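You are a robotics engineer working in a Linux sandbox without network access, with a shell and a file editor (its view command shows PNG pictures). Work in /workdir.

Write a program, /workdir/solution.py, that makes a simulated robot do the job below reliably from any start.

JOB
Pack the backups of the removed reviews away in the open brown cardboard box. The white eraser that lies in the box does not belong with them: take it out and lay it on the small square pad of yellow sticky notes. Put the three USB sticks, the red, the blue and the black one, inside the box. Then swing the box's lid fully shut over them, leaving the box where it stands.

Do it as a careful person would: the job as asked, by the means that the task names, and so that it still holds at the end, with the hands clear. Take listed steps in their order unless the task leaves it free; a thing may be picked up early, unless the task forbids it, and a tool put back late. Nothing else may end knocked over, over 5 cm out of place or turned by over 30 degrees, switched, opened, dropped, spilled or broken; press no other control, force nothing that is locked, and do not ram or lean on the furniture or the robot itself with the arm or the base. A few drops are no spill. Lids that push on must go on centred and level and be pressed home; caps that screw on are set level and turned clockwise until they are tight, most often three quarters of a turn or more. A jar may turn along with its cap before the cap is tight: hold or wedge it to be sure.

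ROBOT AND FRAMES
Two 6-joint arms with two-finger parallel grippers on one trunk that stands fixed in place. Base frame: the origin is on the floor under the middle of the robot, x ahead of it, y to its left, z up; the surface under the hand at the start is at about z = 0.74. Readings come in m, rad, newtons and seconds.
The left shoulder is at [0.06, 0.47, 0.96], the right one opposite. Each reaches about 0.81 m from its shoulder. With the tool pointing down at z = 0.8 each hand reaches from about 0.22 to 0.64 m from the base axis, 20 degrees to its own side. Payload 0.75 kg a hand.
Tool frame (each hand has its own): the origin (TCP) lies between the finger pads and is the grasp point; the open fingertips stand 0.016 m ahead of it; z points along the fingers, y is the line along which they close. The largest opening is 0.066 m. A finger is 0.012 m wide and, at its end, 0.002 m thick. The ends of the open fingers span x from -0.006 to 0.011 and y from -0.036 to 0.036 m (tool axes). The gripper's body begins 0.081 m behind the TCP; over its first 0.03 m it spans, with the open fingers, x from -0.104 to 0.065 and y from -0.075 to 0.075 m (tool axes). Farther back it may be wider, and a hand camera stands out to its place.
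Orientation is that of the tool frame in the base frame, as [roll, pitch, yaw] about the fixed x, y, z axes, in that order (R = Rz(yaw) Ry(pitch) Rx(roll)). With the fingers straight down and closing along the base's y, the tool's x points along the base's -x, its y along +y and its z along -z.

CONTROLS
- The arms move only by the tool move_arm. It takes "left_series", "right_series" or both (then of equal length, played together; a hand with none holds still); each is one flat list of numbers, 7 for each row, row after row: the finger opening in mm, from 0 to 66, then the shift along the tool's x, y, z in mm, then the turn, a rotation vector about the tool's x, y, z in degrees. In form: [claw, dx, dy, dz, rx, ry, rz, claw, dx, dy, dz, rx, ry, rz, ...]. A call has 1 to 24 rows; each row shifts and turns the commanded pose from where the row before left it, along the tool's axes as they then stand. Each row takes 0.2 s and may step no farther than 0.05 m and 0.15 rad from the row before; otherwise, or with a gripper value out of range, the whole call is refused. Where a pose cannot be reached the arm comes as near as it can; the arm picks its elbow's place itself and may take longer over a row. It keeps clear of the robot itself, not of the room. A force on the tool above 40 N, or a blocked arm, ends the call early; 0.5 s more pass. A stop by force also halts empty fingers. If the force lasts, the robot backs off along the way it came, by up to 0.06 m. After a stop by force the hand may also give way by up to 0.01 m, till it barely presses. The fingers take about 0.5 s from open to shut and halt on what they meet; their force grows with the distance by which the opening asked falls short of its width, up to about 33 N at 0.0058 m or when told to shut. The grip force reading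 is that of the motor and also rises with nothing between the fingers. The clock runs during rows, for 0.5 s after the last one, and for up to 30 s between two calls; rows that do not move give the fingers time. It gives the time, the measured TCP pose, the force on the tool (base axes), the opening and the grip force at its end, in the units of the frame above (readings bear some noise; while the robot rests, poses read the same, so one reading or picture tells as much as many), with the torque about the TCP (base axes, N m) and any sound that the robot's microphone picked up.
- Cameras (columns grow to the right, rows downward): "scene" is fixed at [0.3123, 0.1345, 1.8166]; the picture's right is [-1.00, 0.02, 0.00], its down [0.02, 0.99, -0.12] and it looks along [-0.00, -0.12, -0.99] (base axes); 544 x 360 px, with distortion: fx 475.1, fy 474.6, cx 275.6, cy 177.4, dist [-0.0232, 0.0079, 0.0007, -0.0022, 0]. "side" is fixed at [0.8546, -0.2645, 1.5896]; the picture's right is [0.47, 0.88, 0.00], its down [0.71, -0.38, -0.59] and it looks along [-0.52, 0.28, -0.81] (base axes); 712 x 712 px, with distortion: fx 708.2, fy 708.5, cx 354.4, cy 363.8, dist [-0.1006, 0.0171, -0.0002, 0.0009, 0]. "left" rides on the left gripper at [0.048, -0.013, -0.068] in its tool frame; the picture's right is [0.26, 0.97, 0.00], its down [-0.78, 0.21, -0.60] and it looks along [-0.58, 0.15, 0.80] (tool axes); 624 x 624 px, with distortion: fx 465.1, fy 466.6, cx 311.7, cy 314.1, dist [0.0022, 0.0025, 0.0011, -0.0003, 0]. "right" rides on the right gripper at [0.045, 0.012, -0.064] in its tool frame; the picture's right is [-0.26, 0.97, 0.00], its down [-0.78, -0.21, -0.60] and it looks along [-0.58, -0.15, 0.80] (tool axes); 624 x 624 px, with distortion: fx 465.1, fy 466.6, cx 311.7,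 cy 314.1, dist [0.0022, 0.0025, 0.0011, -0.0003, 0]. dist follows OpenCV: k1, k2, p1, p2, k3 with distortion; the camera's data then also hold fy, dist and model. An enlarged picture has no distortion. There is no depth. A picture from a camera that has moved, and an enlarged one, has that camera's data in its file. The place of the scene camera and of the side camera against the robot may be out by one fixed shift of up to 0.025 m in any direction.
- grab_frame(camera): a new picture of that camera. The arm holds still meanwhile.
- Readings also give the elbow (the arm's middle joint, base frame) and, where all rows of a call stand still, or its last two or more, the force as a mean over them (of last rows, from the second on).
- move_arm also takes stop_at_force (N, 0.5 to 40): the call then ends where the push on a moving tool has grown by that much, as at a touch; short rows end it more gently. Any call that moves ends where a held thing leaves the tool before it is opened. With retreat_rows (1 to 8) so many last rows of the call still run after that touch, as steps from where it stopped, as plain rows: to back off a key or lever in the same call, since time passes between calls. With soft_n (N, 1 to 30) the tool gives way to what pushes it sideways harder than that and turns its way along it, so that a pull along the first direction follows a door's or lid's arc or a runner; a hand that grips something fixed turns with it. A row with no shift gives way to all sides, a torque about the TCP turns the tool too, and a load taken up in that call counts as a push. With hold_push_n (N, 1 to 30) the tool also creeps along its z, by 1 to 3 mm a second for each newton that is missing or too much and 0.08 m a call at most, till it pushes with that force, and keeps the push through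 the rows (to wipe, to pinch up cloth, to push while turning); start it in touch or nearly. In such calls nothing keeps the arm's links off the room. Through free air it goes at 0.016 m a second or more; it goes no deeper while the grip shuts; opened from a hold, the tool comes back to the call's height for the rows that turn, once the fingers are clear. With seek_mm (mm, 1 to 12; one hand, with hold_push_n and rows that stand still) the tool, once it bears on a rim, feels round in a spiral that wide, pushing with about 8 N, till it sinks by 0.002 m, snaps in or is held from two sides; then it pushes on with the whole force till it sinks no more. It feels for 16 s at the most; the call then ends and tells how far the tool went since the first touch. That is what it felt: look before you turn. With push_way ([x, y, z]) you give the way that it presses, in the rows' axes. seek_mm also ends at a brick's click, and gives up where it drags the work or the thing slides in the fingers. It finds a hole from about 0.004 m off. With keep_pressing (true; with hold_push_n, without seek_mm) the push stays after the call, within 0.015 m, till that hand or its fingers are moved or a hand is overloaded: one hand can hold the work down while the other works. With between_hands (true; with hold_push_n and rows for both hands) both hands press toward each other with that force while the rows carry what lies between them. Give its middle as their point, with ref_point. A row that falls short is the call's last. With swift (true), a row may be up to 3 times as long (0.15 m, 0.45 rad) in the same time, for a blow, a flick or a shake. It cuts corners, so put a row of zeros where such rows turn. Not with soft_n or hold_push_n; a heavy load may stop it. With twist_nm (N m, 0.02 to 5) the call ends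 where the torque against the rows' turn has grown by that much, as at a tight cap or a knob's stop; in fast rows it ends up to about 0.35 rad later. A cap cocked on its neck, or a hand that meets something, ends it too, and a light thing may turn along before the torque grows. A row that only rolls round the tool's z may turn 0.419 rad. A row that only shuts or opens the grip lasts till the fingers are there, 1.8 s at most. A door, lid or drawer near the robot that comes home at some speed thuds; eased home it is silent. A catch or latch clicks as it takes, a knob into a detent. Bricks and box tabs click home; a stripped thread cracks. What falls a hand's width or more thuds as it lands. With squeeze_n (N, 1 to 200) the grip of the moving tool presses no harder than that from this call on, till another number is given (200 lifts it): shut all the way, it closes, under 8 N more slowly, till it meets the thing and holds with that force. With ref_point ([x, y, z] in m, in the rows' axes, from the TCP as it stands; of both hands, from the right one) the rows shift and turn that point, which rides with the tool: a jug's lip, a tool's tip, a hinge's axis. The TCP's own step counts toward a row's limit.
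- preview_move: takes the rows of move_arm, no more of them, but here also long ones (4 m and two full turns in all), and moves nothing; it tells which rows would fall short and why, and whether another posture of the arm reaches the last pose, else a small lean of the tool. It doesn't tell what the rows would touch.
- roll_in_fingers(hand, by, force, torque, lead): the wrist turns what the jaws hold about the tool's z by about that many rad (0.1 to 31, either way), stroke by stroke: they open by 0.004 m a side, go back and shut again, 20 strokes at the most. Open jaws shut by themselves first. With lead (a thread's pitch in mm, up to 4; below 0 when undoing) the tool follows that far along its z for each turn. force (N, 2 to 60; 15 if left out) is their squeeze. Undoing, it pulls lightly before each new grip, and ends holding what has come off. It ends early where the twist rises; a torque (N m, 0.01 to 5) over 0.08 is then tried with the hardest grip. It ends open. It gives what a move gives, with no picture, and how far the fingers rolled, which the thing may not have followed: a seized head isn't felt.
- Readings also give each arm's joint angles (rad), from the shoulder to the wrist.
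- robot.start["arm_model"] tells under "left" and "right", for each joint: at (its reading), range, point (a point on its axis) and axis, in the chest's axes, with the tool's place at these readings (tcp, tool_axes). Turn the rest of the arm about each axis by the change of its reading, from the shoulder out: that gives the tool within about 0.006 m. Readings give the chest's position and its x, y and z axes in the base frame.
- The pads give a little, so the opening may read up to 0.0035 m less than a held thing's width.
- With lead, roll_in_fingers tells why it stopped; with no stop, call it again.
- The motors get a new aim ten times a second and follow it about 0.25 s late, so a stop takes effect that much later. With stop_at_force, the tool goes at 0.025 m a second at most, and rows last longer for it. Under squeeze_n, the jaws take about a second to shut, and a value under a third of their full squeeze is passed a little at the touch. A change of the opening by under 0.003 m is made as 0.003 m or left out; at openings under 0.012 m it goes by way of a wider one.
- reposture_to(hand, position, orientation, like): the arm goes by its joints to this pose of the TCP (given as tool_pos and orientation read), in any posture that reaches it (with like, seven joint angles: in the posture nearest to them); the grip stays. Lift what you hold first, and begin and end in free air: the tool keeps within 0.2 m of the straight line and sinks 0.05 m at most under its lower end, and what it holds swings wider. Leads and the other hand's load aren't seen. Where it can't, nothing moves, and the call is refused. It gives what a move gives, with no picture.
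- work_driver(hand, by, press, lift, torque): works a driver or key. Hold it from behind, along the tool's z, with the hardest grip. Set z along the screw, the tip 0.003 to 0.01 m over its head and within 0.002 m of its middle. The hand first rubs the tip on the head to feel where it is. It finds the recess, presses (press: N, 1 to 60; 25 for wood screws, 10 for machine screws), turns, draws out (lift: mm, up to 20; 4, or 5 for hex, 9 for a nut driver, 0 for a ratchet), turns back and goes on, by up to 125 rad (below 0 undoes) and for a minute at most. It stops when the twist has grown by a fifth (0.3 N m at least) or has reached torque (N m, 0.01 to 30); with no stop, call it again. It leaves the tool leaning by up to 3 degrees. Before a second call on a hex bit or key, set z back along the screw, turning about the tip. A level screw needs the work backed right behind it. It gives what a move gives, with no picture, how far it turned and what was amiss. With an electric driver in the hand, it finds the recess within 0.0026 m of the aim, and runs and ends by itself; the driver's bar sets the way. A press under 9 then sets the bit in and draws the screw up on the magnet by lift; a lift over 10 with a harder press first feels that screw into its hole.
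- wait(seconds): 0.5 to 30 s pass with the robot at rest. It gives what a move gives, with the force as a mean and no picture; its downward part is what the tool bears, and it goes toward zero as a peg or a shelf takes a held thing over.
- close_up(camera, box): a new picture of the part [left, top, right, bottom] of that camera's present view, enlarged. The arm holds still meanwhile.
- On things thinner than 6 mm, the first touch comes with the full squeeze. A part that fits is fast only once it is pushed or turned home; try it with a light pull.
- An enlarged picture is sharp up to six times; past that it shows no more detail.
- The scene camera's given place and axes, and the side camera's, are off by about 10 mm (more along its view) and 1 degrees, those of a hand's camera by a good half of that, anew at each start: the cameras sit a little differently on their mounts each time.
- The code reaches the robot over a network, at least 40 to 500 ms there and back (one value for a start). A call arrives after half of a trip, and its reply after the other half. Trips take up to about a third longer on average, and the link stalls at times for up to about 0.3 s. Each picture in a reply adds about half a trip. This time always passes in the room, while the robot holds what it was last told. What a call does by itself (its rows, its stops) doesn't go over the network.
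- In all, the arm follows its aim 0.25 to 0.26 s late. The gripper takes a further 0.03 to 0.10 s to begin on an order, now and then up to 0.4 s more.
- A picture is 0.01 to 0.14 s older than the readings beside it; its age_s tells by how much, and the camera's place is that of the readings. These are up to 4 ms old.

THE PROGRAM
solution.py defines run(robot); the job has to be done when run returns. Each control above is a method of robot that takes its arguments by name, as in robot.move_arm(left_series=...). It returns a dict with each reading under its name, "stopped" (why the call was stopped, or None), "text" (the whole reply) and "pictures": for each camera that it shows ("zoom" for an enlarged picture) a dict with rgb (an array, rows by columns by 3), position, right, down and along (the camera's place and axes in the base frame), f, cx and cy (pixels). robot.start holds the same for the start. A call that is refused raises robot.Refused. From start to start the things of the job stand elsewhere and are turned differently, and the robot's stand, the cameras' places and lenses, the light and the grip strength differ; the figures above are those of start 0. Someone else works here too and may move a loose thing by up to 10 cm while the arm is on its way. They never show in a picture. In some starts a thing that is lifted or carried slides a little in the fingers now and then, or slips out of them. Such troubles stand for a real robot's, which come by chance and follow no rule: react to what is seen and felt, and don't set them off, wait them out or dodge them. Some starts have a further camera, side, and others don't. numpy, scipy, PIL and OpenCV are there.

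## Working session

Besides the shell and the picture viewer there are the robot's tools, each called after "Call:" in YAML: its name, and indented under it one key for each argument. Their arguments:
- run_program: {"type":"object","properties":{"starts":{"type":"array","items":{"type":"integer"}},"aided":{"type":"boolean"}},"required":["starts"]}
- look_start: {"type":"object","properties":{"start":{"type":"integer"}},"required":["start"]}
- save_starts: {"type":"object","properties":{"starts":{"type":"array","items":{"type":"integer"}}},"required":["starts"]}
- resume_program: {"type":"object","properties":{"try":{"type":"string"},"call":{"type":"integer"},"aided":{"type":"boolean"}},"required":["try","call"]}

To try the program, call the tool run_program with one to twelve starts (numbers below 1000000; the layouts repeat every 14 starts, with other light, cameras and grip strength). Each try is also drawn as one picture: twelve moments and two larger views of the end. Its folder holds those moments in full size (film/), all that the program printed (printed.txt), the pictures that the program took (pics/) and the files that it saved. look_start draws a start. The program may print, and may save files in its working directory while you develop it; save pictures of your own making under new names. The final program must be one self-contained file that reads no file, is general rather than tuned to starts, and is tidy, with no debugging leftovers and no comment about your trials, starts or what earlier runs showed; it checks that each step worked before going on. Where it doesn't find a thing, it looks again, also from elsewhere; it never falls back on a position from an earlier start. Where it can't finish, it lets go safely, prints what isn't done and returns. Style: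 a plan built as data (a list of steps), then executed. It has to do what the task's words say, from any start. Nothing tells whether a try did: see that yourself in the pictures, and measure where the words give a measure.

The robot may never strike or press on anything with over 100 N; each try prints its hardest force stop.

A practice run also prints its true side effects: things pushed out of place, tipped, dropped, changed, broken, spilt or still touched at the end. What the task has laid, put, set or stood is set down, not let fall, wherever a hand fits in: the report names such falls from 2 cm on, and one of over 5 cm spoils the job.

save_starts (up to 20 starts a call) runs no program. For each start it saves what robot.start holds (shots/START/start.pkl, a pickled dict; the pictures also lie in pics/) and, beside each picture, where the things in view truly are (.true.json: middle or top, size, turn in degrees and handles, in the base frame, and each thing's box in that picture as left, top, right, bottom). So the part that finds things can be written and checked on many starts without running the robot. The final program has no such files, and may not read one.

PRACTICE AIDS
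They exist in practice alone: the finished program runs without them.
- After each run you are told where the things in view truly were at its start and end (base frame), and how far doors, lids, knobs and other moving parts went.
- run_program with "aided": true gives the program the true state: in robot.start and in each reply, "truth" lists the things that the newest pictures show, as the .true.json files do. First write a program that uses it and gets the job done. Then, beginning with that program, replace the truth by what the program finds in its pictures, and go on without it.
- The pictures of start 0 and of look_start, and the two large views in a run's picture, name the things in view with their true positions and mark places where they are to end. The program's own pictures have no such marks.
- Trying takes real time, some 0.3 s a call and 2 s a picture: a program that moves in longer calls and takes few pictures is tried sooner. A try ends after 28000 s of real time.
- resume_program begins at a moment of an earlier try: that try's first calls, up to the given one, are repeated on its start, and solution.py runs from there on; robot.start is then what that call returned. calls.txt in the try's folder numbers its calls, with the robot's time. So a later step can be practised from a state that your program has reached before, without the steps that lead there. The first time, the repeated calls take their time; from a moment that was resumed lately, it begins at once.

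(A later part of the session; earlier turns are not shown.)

View /workdir/runs/024_start148/film.png

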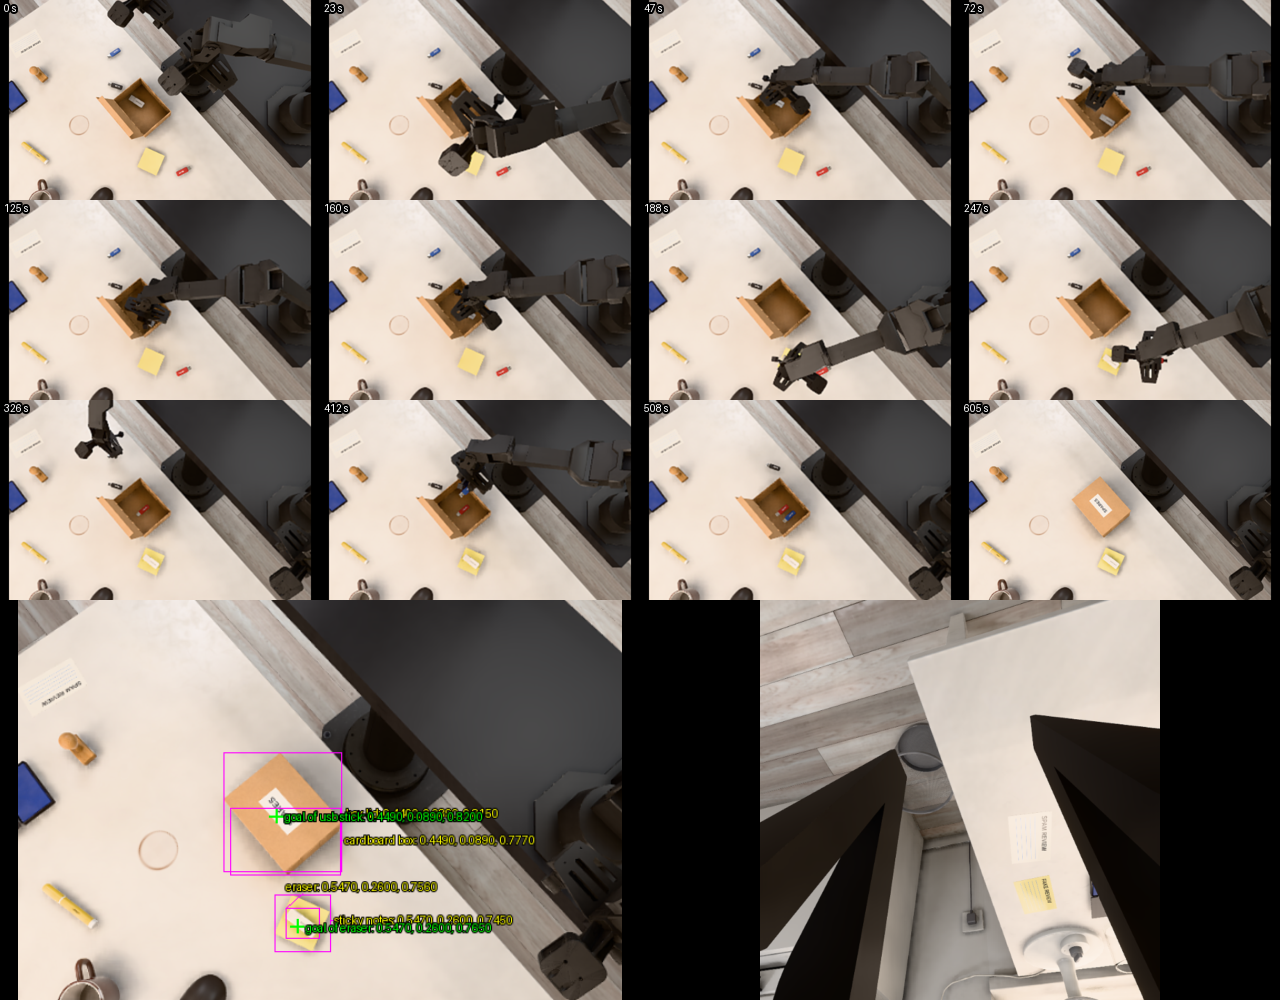

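Call:
run_program:
  starts: [152,153,2002,2003,2004,2005,2006,2007,2008,2009,2010,2011]

```text
start 152: the program ran to its end; ended at 499 s after 269 calls; force stops 0; side effects: none; picture: runs/025_start152/film.png
truly, at the start (base frame, m): eraser middle [0.483, 0.12, 0.75], turned 25.0 degrees; sticky notes middle [0.465, 0.317, 0.745], turned -48.0 degrees; usb stick middle [0.284, 0.253, 0.744], turned 7.0 degrees; cardboard box middle [0.443, 0.114, 0.777], turned 9.0 degrees; usb stick middle [0.337, -0.271, 0.744], turned 117.0 degrees; usb stick middle [0.473, -0.239, 0.744], turned 53.0 degrees; box lid middle [0.43, 0.196, 0.888], turned to 105.0 degrees (shut 0.0, open 110.0)
truly, at the end (base frame, m): eraser middle [0.467, 0.316, 0.756], turned -58.0 degrees; sticky notes middle [0.465, 0.317, 0.745], turned -48.0 degrees; cardboard box middle [0.446, 0.112, 0.777], turned 9.0 degrees; box lid middle [0.447, 0.103, 0.815], turned to -0.0 degrees (shut 0.0, open 110.0)
truly, parts that move: box lid turns from 0 (shut) to 110 (open) degrees: 105 at the start, -0 to 105.8 on the way, -0 at the end; down arrow key slides from 0 (shut) to 1 (open) mm: -0 at the start, -0 to -0 on the way, -0 at the end; right arrow key slides from 0 (shut) to 1 (open) mm: -0 at the start, -0 to -0 on the way, -0 at the end; up arrow key slides from 0 (shut) to 1 (open) mm: -0 at the start, -0 to -0 on the way, -0 at the end; right shift key slides from 0 (shut) to 1 (open) mm: -0 at the start, -0 to -0 on the way, -0 at the end; quote key slides from 0 (shut) to 1 (open) mm: -0 at the start, -0 to -0 on the way, -0 at the end; enter key slides from 0 (shut) to 1 (open) mm: -0 at the start, -0 to -0 on the way, -0 at the end; right bracket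 key slides from 0 (shut) to 1 (open) mm: -0 at the start, -0 to -0 on the way, -0 at the end
put the red stick in the box: the red stick lies 0.09 m from where it was
see that the eraser is on the pad: the box or its lid is not where it was
Done: the eraser is on the pad, the sticks are in the box and the lid is shut.

start 153: the program ran to its end; ended at 340 s after 179 calls; force stops 0; side effects: none; picture: runs/025_start153/film.png
truly, at the start (base frame, m): eraser middle [0.315, 0.029, 0.75], turned -167.0 degrees; sticky notes middle [0.399, 0.373, 0.745], turned 56.0 degrees; usb stick middle [0.288, 0.2, 0.744], turned -30.0 degrees; cardboard box middle [0.355, 0.027, 0.777], turned 177.0 degrees; usb stick middle [0.246, -0.245, 0.744], turned 36.0 degrees; usb stick middle [0.425, -0.084, 0.744], turned 137.0 degrees; box lid middle [0.351, -0.056, 0.888], turned to 105.0 degrees (shut 0.0, open 110.0); right arrow key middle [0.624, 0.31, 0.746], slid to -0.0 (shut 0.0, open 0.001); down arrow key middle [0.622, 0.331, 0.746], slid to -0.0 (shut 0.0, open 0.001); mouse back button middle [0.666, 0.229, 0.767], slid to -0.0 (shut 0.0, open 0.001); right shift key middle [0.643, 0.311, 0.747], slid to -0.0 (shut 0.0, open 0.001); note sheet middle [0.602, 0.419, 0.749], its own corners [[0.585, 0.311, 0.743], [0.703, 0.376, 0.752], [0.619, 0.527, 0.752], [0.502, 0.461, 0.741]], 100% lying open; up arrow key middle [0.641, 0.333, 0.747], slid to -0.0 (shut 0.0, open 0.001); booklet middle [0.593, 0.432, 0.747], its own corners [[0.589, 0.306, 0.743], [0.596, 0.31, 0.745], [0.484, 0.488, 0.74], [0.478, 0.484, 0.74]], 52% lying open
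truly, at the end (base frame, m): eraser middle [0.402, 0.373, 0.756], turned -66.0 degrees; sticky notes middle [0.402, 0.374, 0.745], turned 55.0 degrees; usb stick middle [0.322, 0.042, 0.748], turned 87.0 degrees; cardboard box middle [0.361, 0.02, 0.777], turned 177.0 degrees; usb stick middle [0.396, 0.009, 0.748], turned 127.0 degrees; usb stick middle [0.365, -0.001, 0.748], turned -54.0 degrees; box lid middle [0.361, 0.029, 0.815], turned to -0.0 degrees (shut 0.0, open 110.0); index card middle [0.54, -0.49, 0.74], turned -6.0 degrees
truly, parts that move: box lid turns from 0 (shut) to 110 (open) degrees: 105 at the start, -0 to 106.4 on the way, -0 at the end; right arrow key slides from 0 (shut) to 1 (open) mm: -0 at the start, -0 to -0 on the way, -0 at the end; down arrow key slides from 0 (shut) to 1 (open) mm: -0 at the start, -0 to -0 on the way, -0 at the end; mouse back button slides from 0 (shut) to 1 (open) mm: -0 at the start, -0 to -0 on the way, -0 at the end; right shift key slides from 0 (shut) to 1 (open) mm: -0 at the start, -0 to -0 on the way, -0 at the end; up arrow key slides from 0 (shut) to 1 (open) mm: -0 at the start, -0 to -0 on the way, -0 at the end; quote key slides from 0 (shut) to 1 (open) mm: -0 at the start, -0 to -0 on the way, -0 at the end; enter key slides from 0 (shut) to 1 (open) mm: -0 at the start, -0 to -0 on the way, -0 at the end
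Done: the eraser is on the pad, the sticks are in the box and the lid is shut.

start 2002: the program ran to its end; ended at 347 s after 180 calls; force stops 0; side effects: none; picture: runs/025_start2002/film.png
truly, at the start (base frame, m): eraser middle [0.399, 0.014, 0.75], turned -74.0 degrees; sticky notes middle [0.505, 0.243, 0.745], turned 152.0 degrees; usb stick middle [0.397, 0.24, 0.744], turned 37.0 degrees; cardboard box middle [0.399, 0.054, 0.777], turned -90.0 degrees; usb stick middle [0.321, -0.138, 0.744], turned -122.0 degrees; usb stick middle [0.544, -0.28, 0.744], turned -14.0 degrees; box lid middle [0.482, 0.054, 0.888], turned to 105.0 degrees (shut 0.0, open 110.0)
truly, at the end (base frame, m): eraser middle [0.507, 0.242, 0.756], turned -79.0 degrees; sticky notes middle [0.505, 0.243, 0.745], turned 152.0 degrees; usb stick middle [0.396, 0.052, 0.748], turned -179.0 degrees; cardboard box middle [0.404, 0.053, 0.777], turned -90.0 degrees; usb stick middle [0.386, 0.091, 0.748], turned -178.0 degrees; usb stick middle [0.407, 0.017, 0.748], turned -1.0 degrees; box lid middle [0.394, 0.053, 0.815], turned to -0.0 degrees (shut 0.0, open 110.0)
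truly, parts that move: box lid turns from 0 (shut) to 110 (open) degrees: 105 at the start, -0 to 105.2 on the way, -0 at the end; down arrow key slides from 0 (shut) to 1 (open) mm: -0 at the start, -0 to -0 on the way, -0 at the end; right arrow key slides from 0 (shut) to 1 (open) mm: -0 at the start, -0 to -0 on the way, -0 at the end; up arrow key slides from 0 (shut) to 1 (open) mm: -0 at the start, -0 to -0 on the way, -0 at the end; right shift key slides from 0 (shut) to 1 (open) mm: -0 at the start, -0 to -0 on the way, -0 at the end; enter key slides from 0 (shut) to 1 (open) mm: -0 at the start, -0 to -0 on the way, -0 at the end; quote key slides from 0 (shut) to 1 (open) mm: -0 at the start, -0 to -0 on the way, -0 at the end; right bracket key slides from 0 (shut) to 1 (open) mm: -0 at the start, -0 to -0 on the way, -0 at the end
Done: the eraser is on the pad, the sticks are in the box and the lid is shut.

start 2003: the program ran to its end; ended at 436 s after 214 calls; force stops 0; side effects: none; picture: runs/025_start2003/film.png
truly, at the start (base frame, m): eraser middle [0.421, 0.014, 0.75], turned -175.0 degrees; sticky notes middle [0.401, 0.319, 0.745], turned 17.0 degrees; usb stick middle [0.41, 0.182, 0.744], turned -173.0 degrees; cardboard box middle [0.46, 0.007, 0.777], turned 169.0 degrees; usb stick middle [0.318, -0.097, 0.744], turned 2.0 degrees; usb stick middle [0.47, -0.145, 0.744], turned 21.0 degrees; box lid middle [0.444, -0.075, 0.888], turned to 105.0 degrees (shut 0.0, open 110.0)
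truly, at the end (base frame, m): eraser middle [0.403, 0.319, 0.756], turned -145.0 degrees; sticky notes middle [0.401, 0.319, 0.745], turned 17.0 degrees; usb stick middle [0.423, 0.014, 0.748], turned -103.0 degrees; cardboard box middle [0.46, 0.005, 0.777], turned 169.0 degrees; usb stick middle [0.447, 0.023, 0.753], turned 53.0 degrees; usb stick middle [0.486, 0.009, 0.748], turned 39.0 degrees; box lid middle [0.462, 0.015, 0.815], turned to -0.0 degrees (shut 0.0, open 110.0)
truly, parts that move: box lid turns from 0 (shut) to 110 (open) degrees: 105 at the start, -0 to 105.3 on the way, -0 at the end; down arrow key slides from 0 (shut) to 1 (open) mm: -0 at the start, -0 to -0 on the way, -0 at the end; right arrow key slides from 0 (shut) to 1 (open) mm: -0 at the start, -0 to -0 on the way, -0 at the end; up arrow key slides from 0 (shut) to 1 (open) mm: -0 at the start, -0 to -0 on the way, -0 at the end; right shift key slides from 0 (shut) to 1 (open) mm: -0 at the start, -0 to -0 on the way, -0 at the end; quote key slides from 0 (shut) to 1 (open) mm: -0 at the start, -0 to -0 on the way, -0 at the end; enter key slides from 0 (shut) to 1 (open) mm: -0 at the start, -0 to -0 on the way, -0 at the end; mouse back button slides from 0 (shut) to 1 (open) mm: -0 at the start, -0 to -0 on the way, -0 at the end
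put the blue stick in the box: the blue stick lies 0.06 m from where it was
Done: the eraser is on the pad, the sticks are in the box and the lid is shut.

start 2004: the program ran to its end; ended at 351 s after 180 calls; force stops 0; side effects: none; picture: runs/025_start2004/film.png
truly, at the start (base frame, m): eraser middle [0.431, 0.079, 0.75], turned 100.0 degrees; sticky notes middle [0.456, 0.205, 0.745], turned -155.0 degrees; usb stick middle [0.379, 0.294, 0.744], turned 82.0 degrees; cardboard box middle [0.427, 0.039, 0.777], turned 84.0 degrees; usb stick middle [0.344, -0.215, 0.744], turned 90.0 degrees; usb stick middle [0.44, -0.167, 0.744], turned -164.0 degrees; box lid middle [0.344, 0.048, 0.888], turned to 105.0 degrees (shut 0.0, open 110.0)
truly, at the end (base frame, m): eraser middle [0.458, 0.205, 0.756], turned 81.0 degrees; sticky notes middle [0.455, 0.205, 0.745], turned -156.0 degrees; usb stick middle [0.447, 0.04, 0.748], turned -10.0 degrees; cardboard box middle [0.431, 0.037, 0.777], turned 84.0 degrees; usb stick middle [0.443, -0.005, 0.748], turned -95.0 degrees; usb stick middle [0.435, 0.023, 0.757], turned -11.0 degrees; box lid middle [0.44, 0.036, 0.815], turned to -0.0 degrees (shut 0.0, open 110.0)
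truly, parts that move: box lid turns from 0 (shut) to 110 (open) degrees: 105 at the start, -0 to 105.2 on the way, -0 at the end; right arrow key slides from 0 (shut) to 1 (open) mm: -0 at the start, -0 to -0 on the way, -0 at the end; mouse back button slides from 0 (shut) to 1 (open) mm: -0 at the start, -0 to -0 on the way, -0 at the end; down arrow key slides from 0 (shut) to 1 (open) mm: -0 at the start, -0 to -0 on the way, -0 at the end; mouse forward button slides from 0 (shut) to 1 (open) mm: -0 at the start, -0 to -0 on the way, -0 at the end; right shift key slides from 0 (shut) to 1 (open) mm: -0 at the start, -0 to -0 on the way, -0 at the end; up arrow key slides from 0 (shut) to 1 (open) mm: -0 at the start, -0 to -0 on the way, -0 at the end; enter key slides from 0 (shut) to 1 (open) mm: -0 at the start, -0 to -0 on the way, -0 at the end
Done: the eraser is on the pad, the sticks are in the box and the lid is shut.

start 2005: the program ran to its end; ended at 354 s after 179 calls; force stops 0; side effects: none; picture: runs/025_start2005/film.png
truly, at the start (base frame, m): eraser middle [0.41, 0.091, 0.75], turned 110.0 degrees; sticky notes middle [0.48, 0.316, 0.745], turned -149.0 degrees; usb stick middle [0.337, 0.268, 0.744], turned -52.0 degrees; cardboard box middle [0.413, 0.051, 0.777], turned 94.0 degrees; usb stick middle [0.343, -0.141, 0.744], turned 132.0 degrees; usb stick middle [0.518, -0.199, 0.744], turned -140.0 degrees; box lid middle [0.33, 0.045, 0.888], turned to 105.0 degrees (shut 0.0, open 110.0)
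truly, at the end (base frame, m): eraser middle [0.481, 0.315, 0.756], turned -66.0 degrees; sticky notes middle [0.481, 0.316, 0.745], turned -149.0 degrees; usb stick middle [0.411, 0.06, 0.748], turned -176.0 degrees; cardboard box middle [0.411, 0.051, 0.777], turned 94.0 degrees; usb stick middle [0.427, 0.06, 0.757], turned -133.0 degrees; usb stick middle [0.428, 0.025, 0.748], turned -177.0 degrees; box lid middle [0.42, 0.052, 0.815], turned to -0.0 degrees (shut 0.0, open 110.0)
truly, parts that move: box lid turns from 0 (shut) to 110 (open) degrees: 105 at the start, -0 to 105.4 on the way, -0 at the end; down arrow key slides from 0 (shut) to 1 (open) mm: -0 at the start, -0 to -0 on the way, -0 at the end; right arrow key slides from 0 (shut) to 1 (open) mm: -0 at the start, -0 to -0 on the way, -0 at the end; up arrow key slides from 0 (shut) to 1 (open) mm: -0 at the start, -0 to -0 on the way, -0 at the end; right shift key slides from 0 (shut) to 1 (open) mm: -0 at the start, -0 to -0 on the way, -0 at the end; quote key slides from 0 (shut) to 1 (open) mm: -0 at the start, -0 to -0 on the way, -0 at the end; enter key slides from 0 (shut) to 1 (open) mm: -0 at the start, -0 to -0 on the way, -0 at the end; letter d key slides from 0 (shut) to 1 (open) mm: -0 at the start, -0 to -0 on the way, -0 at the end
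Done: the eraser is on the pad, the sticks are in the box and the lid is shut.

start 2006: the program ran to its end; ended at 401 s after 225 calls; force stops 0; side effects: none; picture: runs/025_start2006/film.png
truly, at the start (base frame, m): eraser middle [0.454, 0.045, 0.75], turned 130.0 degrees; sticky notes middle [0.454, 0.236, 0.745], turned -88.0 degrees; usb stick middle [0.283, 0.201, 0.744], turned 49.0 degrees; cardboard box middle [0.47, 0.008, 0.777], turned 114.0 degrees; usb stick middle [0.284, -0.125, 0.744], turned 151.0 degrees; usb stick middle [0.436, -0.167, 0.744], turned -141.0 degrees; box lid middle [0.394, -0.025, 0.888], turned to 105.0 degrees (shut 0.0, open 110.0)
truly, at the end (base frame, m): eraser middle [0.456, 0.235, 0.756], turned 148.0 degrees; sticky notes middle [0.454, 0.236, 0.745], turned -88.0 degrees; usb stick middle [0.461, 0.023, 0.748], turned 26.0 degrees; cardboard box middle [0.473, 0.004, 0.777], turned 113.0 degrees; usb stick middle [0.48, -0.028, 0.748], turned 73.0 degrees; box lid middle [0.482, 0.008, 0.815], turned to -0.0 degrees (shut 0.0, open 110.0)
truly, parts that move: box lid turns from 0 (shut) to 110 (open) degrees: 105 at the start, -0 to 105.3 on the way, -0 at the end; right arrow key slides from 0 (shut) to 1 (open) mm: -0 at the start, -0 to -0 on the way, -0 at the end; down arrow key slides from 0 (shut) to 1 (open) mm: -0 at the start, -0 to -0 on the way, -0 at the end; right shift key slides from 0 (shut) to 1 (open) mm: -0 at the start, -0 to -0 on the way, -0 at the end; up arrow key slides from 0 (shut) to 1 (open) mm: -0 at the start, -0 to -0 on the way, -0 at the end; mouse back button slides from 0 (shut) to 1 (open) mm: -0 at the start, -0 to -0 on the way, -0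 at the end; enter key slides from 0 (shut) to 1 (open) mm: -0 at the start, -0 to -0 on the way, -0 at the end; quote key slides from 0 (shut) to 1 (open) mm: -0 at the start, -0 to -0 on the way, -0 at the end
Done: the eraser is on the pad, the sticks are in the box and the lid is shut.

start 2007: the program ran to its end; ended at 343 s after 186 calls; force stops 0; side effects: none; picture: runs/025_start2007/film.png
truly, at the start (base frame, m): eraser middle [0.478, 0.051, 0.75], turned 36.0 degrees; sticky notes middle [0.46, 0.35, 0.745], turned -43.0 degrees; usb stick middle [0.257, 0.258, 0.744], turned -107.0 degrees; cardboard box middle [0.44, 0.038, 0.777], turned 20.0 degrees; usb stick middle [0.432, -0.098, 0.744], turned -160.0 degrees; usb stick middle [0.406, -0.238, 0.744], turned -138.0 degrees; box lid middle [0.412, 0.116, 0.888], turned to 105.0 degrees (shut 0.0, open 110.0)
truly, at the end (base frame, m): eraser middle [0.466, 0.348, 0.756], turned -25.0 degrees; sticky notes middle [0.46, 0.35, 0.745], turned -43.0 degrees; usb stick middle [0.493, 0.032, 0.748], turned -67.0 degrees; cardboard box middle [0.446, 0.038, 0.777], turned 20.0 degrees; usb stick middle [0.448, 0.034, 0.748], turned 106.0 degrees; usb stick middle [0.418, 0.031, 0.748], turned 111.0 degrees; box lid middle [0.449, 0.029, 0.815], turned to -0.0 degrees (shut 0.0, open 110.0)
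truly, parts that move: box lid turns from 0 (shut) to 110 (open) degrees: 105 at the start, -0 to 105.9 on the way, -0 at the end; down arrow key slides from 0 (shut) to 1 (open) mm: -0 at the start, -0 to -0 on the way, -0 at the end; right arrow key slides from 0 (shut) to 1 (open) mm: -0 at the start, -0 to -0 on the way, -0 at the end; up arrow key slides from 0 (shut) to 1 (open) mm: -0 at the start, -0 to -0 on the way, -0 at the end; right shift key slides from 0 (shut) to 1 (open) mm: -0 at the start, -0 to -0 on the way, -0 at the end; quote key slides from 0 (shut) to 1 (open) mm: -0 at the start, -0 to -0 on the way, -0 at the end; enter key slides from 0 (shut) to 1 (open) mm: -0 at the start, -0 to -0 on the way, -0 at the end; left bracket key slides from 0 (shut) to 1 (open) mm: -0 at the start, -0 to -0 on the way, -0 at the end
Done: the eraser is on the pad, the sticks are in the box and the lid is shut.

start 2008: the program ran to its end; ended at 367 s after 176 calls; force stops 0; side effects: none; picture: runs/025_start2008/film.png
truly, at the start (base frame, m): eraser middle [0.427, 0.044, 0.75], turned 131.0 degrees; sticky notes middle [0.466, 0.209, 0.745], turned 173.0 degrees; usb stick middle [0.331, 0.23, 0.744], turned -25.0 degrees; cardboard box middle [0.444, 0.008, 0.777], turned 115.0 degrees; usb stick middle [0.502, -0.256, 0.744], turned -1.0 degrees; usb stick middle [0.524, -0.204, 0.744], turned 44.0 degrees; box lid middle [0.368, -0.027, 0.888], turned to 105.0 degrees (shut 0.0, open 110.0)
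truly, at the end (base frame, m): eraser middle [0.469, 0.209, 0.756], turned -63.0 degrees; sticky notes middle [0.466, 0.209, 0.745], turned 173.0 degrees; usb stick middle [0.464, 0.027, 0.748], turned 33.0 degrees; cardboard box middle [0.446, 0.007, 0.777], turned 115.0 degrees; usb stick middle [0.473, 0.003, 0.752], turned 14.0 degrees; usb stick middle [0.437, 0.048, 0.748], turned 18.0 degrees; box lid middle [0.454, 0.011, 0.815], turned to -0.0 degrees (shut 0.0, open 110.0)
truly, parts that move: box lid turns from 0 (shut) to 110 (open) degrees: 105 at the start, -0 to 105.8 on the way, -0 at the end; right arrow key slides from 0 (shut) to 1 (open) mm: -0 at the start, -0 to -0 on the way, -0 at the end; down arrow key slides from 0 (shut) to 1 (open) mm: -0 at the start, -0 to -0 on the way, -0 at the end; mouse back button slides from 0 (shut) to 1 (open) mm: -0 at the start, -0 to -0 on the way, -0 at the end; right shift key slides from 0 (shut) to 1 (open) mm: -0 at the start, -0 to -0 on the way, -0 at the end; up arrow key slides from 0 (shut) to 1 (open) mm: -0 at the start, -0 to -0 on the way, -0 at the end; mouse forward button slides from 0 (shut) to 1 (open) mm: -0 at the start, -0 to -0 on the way, -0 at the end; right mouse button slides from 0 (shut) to 1 (open) mm: -0 at the start, -0 to -0 on the way, -0 at the end
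Done: the eraser is on the pad, the sticks are in the box and the lid is shut.

start 2009: the program ran to its end; ended at 334 s after 186 calls; force stops 0; side effects: none; picture: runs/025_start2009/film.png
truly, at the start (base frame, m): eraser middle [0.299, 0.009, 0.75], turned 157.0 degrees; sticky notes middle [0.437, 0.151, 0.745], turned -88.0 degrees; usb stick middle [0.339, 0.231, 0.744], turned -119.0 degrees; cardboard box middle [0.33, -0.016, 0.777], turned 141.0 degrees; usb stick middle [0.324, -0.255, 0.744], turned -56.0 degrees; usb stick middle [0.407, -0.182, 0.744], turned -82.0 degrees; box lid middle [0.278, -0.081, 0.888], turned to 105.0 degrees (shut 0.0, open 110.0)
truly, at the end (base frame, m): eraser middle [0.438, 0.152, 0.756], turned -98.0 degrees; sticky notes middle [0.437, 0.151, 0.745], turned -88.0 degrees; usb stick middle [0.365, -0.035, 0.748], turned -127.0 degrees; cardboard box middle [0.334, -0.011, 0.777], turned 141.0 degrees; usb stick middle [0.317, 0.019, 0.748], turned 51.0 degrees; usb stick middle [0.345, -0.007, 0.748], turned 51.0 degrees; box lid middle [0.34, -0.004, 0.815], turned to -0.0 degrees (shut 0.0, open 110.0)
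truly, parts that move: box lid turns from 0 (shut) to 110 (open) degrees: 105 at the start, -0 to 105.2 on the way, -0 at the end; right arrow key slides from 0 (shut) to 1 (open) mm: -0 at the start, -0 to -0 on the way, -0 at the end; mouse back button slides from 0 (shut) to 1 (open) mm: -0 at the start, -0 to -0 on the way, -0 at the end; down arrow key slides from 0 (shut) to 1 (open) mm: -0 at the start, -0 to -0 on the way, -0 at the end; right shift key slides from 0 (shut) to 1 (open) mm: -0 at the start, -0 to -0 on the way, -0 at the end; mouse forward button slides from 0 (shut) to 1 (open) mm: -0 at the start, -0 to -0 on the way, -0 at the end; up arrow key slides from 0 (shut) to 1 (open) mm: -0 at the start, -0 to -0 on the way, -0 at the end; enter key slides from 0 (shut) to 1 (open) mm: -0 at the start, -0 to -0 on the way, -0 at the end
lay the eraser on the pad: the eraser lies 0.05 m from where it was
Done: the eraser is on the pad, the sticks are in the box and the lid is shut.

start 2010: the program ran to its end; ended at 437 s after 251 calls; force stops 0; side effects: none; picture: runs/025_start2010/film.png
truly, at the start (base frame, m): eraser middle [0.447, 0.052, 0.75], turned -73.0 degrees; sticky notes middle [0.547, 0.26, 0.745], turned -64.0 degrees; usb stick middle [0.478, 0.363, 0.744], turned 165.0 degrees; cardboard box middle [0.446, 0.092, 0.777], turned -89.0 degrees; usb stick middle [0.39, -0.166, 0.744], turned -3.0 degrees; usb stick middle [0.471, -0.053, 0.744], turned -58.0 degrees; box lid middle [0.529, 0.093, 0.888], turned to 105.0 degrees (shut 0.0, open 110.0)
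truly, at the end (base frame, m): eraser middle [0.551, 0.258, 0.756], turned -71.0 degrees; sticky notes middle [0.548, 0.26, 0.745], turned -64.0 degrees; usb stick middle [0.456, 0.089, 0.748], turned 2.0 degrees; cardboard box middle [0.448, 0.089, 0.777], turned -89.0 degrees; usb stick middle [0.451, 0.124, 0.748], turned 3.0 degrees; usb stick middle [0.451, 0.051, 0.748], turned 0.0 degrees; box lid middle [0.439, 0.088, 0.815], turned to -0.0 degrees (shut 0.0, open 110.0)
truly, parts that move: box lid turns from 0 (shut) to 110 (open) degrees: 105 at the start, -0 to 105.2 on the way, -0 at the end; right arrow key slides from 0 (shut) to 1 (open) mm: -0 at the start, -0 to -0 on the way, -0 at the end; down arrow key slides from 0 (shut) to 1 (open) mm: -0 at the start, -0 to -0 on the way, -0 at the end; right shift key slides from 0 (shut) to 1 (open) mm: -0 at the start, -0 to -0 on the way, -0 at the end; up arrow key slides from 0 (shut) to 1 (open) mm: -0 at the start, -0 to -0 on the way, -0 at the end; enter key slides from 0 (shut) to 1 (open) mm: -0 at the start, -0 to -0 on the way, -0 at the end; left mouse button slides from 0 (shut) to 1 (open) mm: -0 at the start, -0 to -0 on the way, -0 at the end; quote key slides from 0 (shut) to 1 (open) mm: -0 at the start, -0 to -0 on the way, -0 at the end
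Done: the eraser is on the pad, the sticks are in the box and the lid is shut.

start 2011: the program ran to its end; ended at 354 s after 172 calls; force stops 0; side effects: none; picture: runs/025_start2011/film.png
truly, at the start (base frame, m): eraser middle [0.432, 0.033, 0.75], turned 12.0 degrees; sticky notes middle [0.428, 0.43, 0.745], turned -146.0 degrees; usb stick middle [0.436, 0.225, 0.744], turned 38.0 degrees; cardboard box middle [0.392, 0.036, 0.777], turned -4.0 degrees; usb stick middle [0.396, -0.101, 0.744], turned -139.0 degrees; usb stick middle [0.472, -0.18, 0.744], turned 103.0 degrees; box lid middle [0.398, 0.119, 0.888], turned to 105.0 degrees (shut 0.0, open 110.0)
truly, at the end (base frame, m): eraser middle [0.432, 0.432, 0.756], turned -112.0 degrees; sticky notes middle [0.428, 0.43, 0.745], turned -146.0 degrees; usb stick middle [0.398, 0.022, 0.748], turned -95.0 degrees; cardboard box middle [0.395, 0.039, 0.777], turned -3.0 degrees; usb stick middle [0.435, 0.023, 0.748], turned -97.0 degrees; usb stick middle [0.365, 0.043, 0.748], turned 86.0 degrees; box lid middle [0.395, 0.029, 0.815], turned to -0.0 degrees (shut 0.0, open 110.0)
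truly, parts that move: box lid turns from 0 (shut) to 110 (open) degrees: 105 at the start, -0 to 105.5 on the way, -0 at the end; down arrow key slides from 0 (shut) to 1 (open) mm: -0 at the start, -0 to -0 on the way, -0 at the end; right arrow key slides from 0 (shut) to 1 (open) mm: -0 at the start, -0 to -0 on the way, -0 at the end; up arrow key slides from 0 (shut) to 1 (open) mm: -0 at the start, -0 to -0 on the way, -0 at the end; right shift key slides from 0 (shut) to 1 (open) mm: -0 at the start, -0 to -0 on the way, -0 at the end; letter z key slides from 0 (shut) to 1 (open) mm: -0 at the start, -0 to -0 on the way, -0 at the end; quote key slides from 0 (shut) to 1 (open) mm: -0 at the start, -0 to -0 on the way, -0 at the end; letter f key slides from 0 (shut) to 1 (open) mm: -0 at the start, -0 to -0 on the way, -0 at the end
Done: the eraser is on the pad, the sticks are in the box and the lid is shut.
```

```bash
cd /workdir && for r in 025_start152 025_start2006; do echo $r; ls runs/$r; ls runs/$r/pics | grep png | tail -16 | tr '\n' ' '; echo; done; tail -50 runs/025_start152/calls.txt | cut -c1-140
```

```text
025_start152
calls.txt
film
film.png
pics
printed.txt
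solution.py
237_right.png 247_right.png 252_left.png 258_left.png 268_left.png 272_left.png 281_left.png 284_left.png 288_left.png 295_left.png 298_left.png 300_left.png 304_scene.png 305_side.png 307_left.png 309_left.png 
025_start2006
calls.txt
film
film.png
pics
printed.txt
solution.py
159_right.png 162_right.png 171_right.png 182_right.png 188_right.png 202_right.png 208_left.png 213_left.png 218_left.png 224_left.png 237_left.png 240_left.png 245_left.png 253_left.png 256_left.png 258_left.png 
220 410.4 s grab_frame
221 412.4 s move_arm
222 413.5 s move_arm
223 414.5 s move_arm
224 415.6 s move_arm
225 416.6 s move_arm
226 417.7 s move_arm
227 419.6 s move_arm
228 420.8 s move_arm
229 423.1 s move_arm
230 423.2 s grab_frame
231 426.1 s move_arm
232 428.3 s move_arm
233 428.5 s grab_frame
234 430.0 s move_arm
235 431.8 s move_arm
236 433.3 s move_arm
237 434.8 s move_arm
238 436.6 s move_arm
239 437.9 s move_arm
240 440.5 s move_arm
241 441.9 s move_arm
242 442.1 s grab_frame
243 444.0 s move_arm
244 447.3 s move_arm
245 447.4 s grab_frame
246 452.9 s move_arm
247 455.6 s move_arm
248 455.7 s grab_frame
249 460.6 s move_arm
250 463.2 s move_arm
251 464.5 s move_arm
252 466.6 s move_arm
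253 472.1 s move_arm
254 473.4 s move_arm
255 473.5 s grab_frame
256 477.2 s move_arm
257 477.4 s grab_frame
258 479.9 s move_arm
259 480.0 s grab_frame
260 481.2 s move_arm
261 482.3 s move_arm
262 484.9 s move_arm
263 485.1 s grab_frame
264 485.3 s grab_frame
265 489.0 s move_arm
266 489.1 s grab_frame
267 495.9 s move_arm
268 496.1 s grab_frame
269 499.1 s move_arm
```

View /workdir/runs/025_start152/film.png

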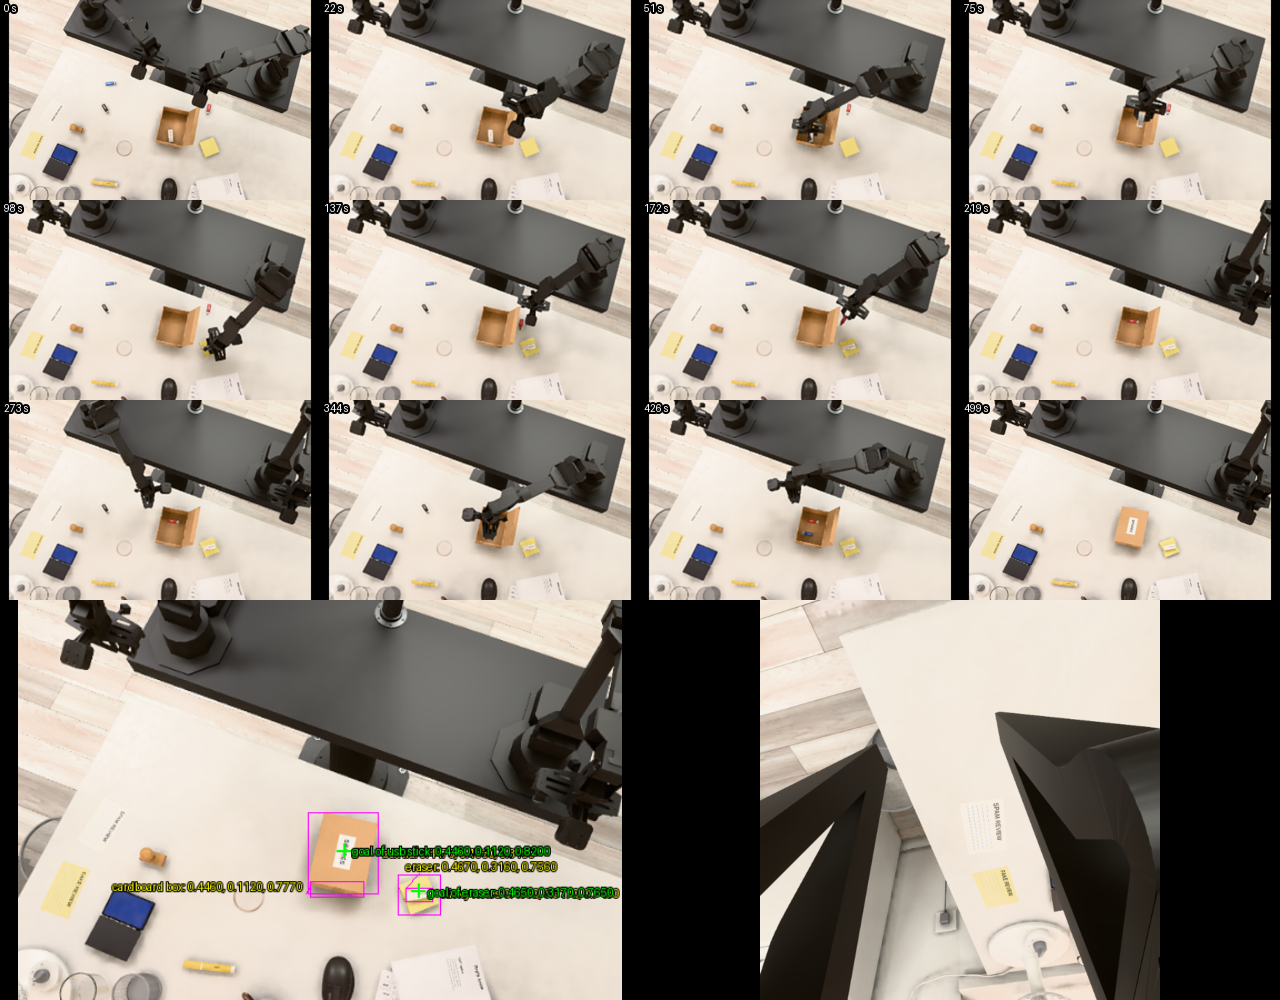

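```bash
cd /workdir && python3 - <<'E'
from PIL import Image
fs=['025_start152/pics/284_left.png','025_start152/pics/300_left.png','025_start2006/pics/240_left.png','025_start2006/pics/256_left.png']
im=Image.new('RGB',(1040,1040))
for k,f in enumerate(fs): im.paste(Image.open('runs/'+f).convert('RGB').resize((520,520)),(k%2*520,k//2*520))
im.save('chk_final.png')
E
```

```text
(no output)
```

View /workdir/chk_final.png

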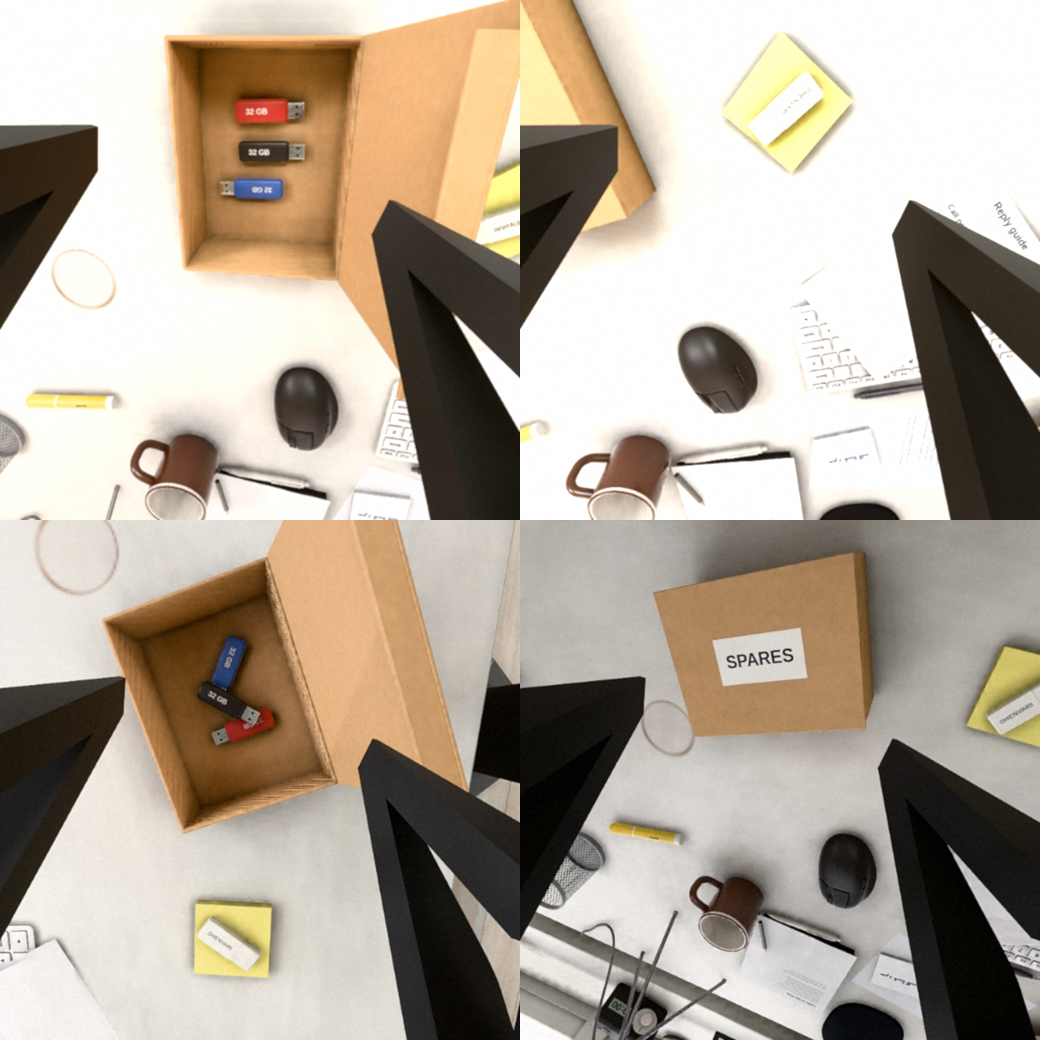

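```bash
cd /workdir && cmp solution.py runs/025_start2011/solution.py && cmp solution.py runs/024_start140/solution.py && echo same; grep -nE "open\(|pickle|truth|imwrite|DEV|LOG|time\.sleep" solution.py; grep -c "slipped" runs/02[45]_*/printed.txt | grep -v ':0' ; cat runs/02[45]_*/printed.txt | grep -c "^Done"
```

```text
same
593:        """How far joint readings lie outside the arm's good range, as read or in truth."""
24
```

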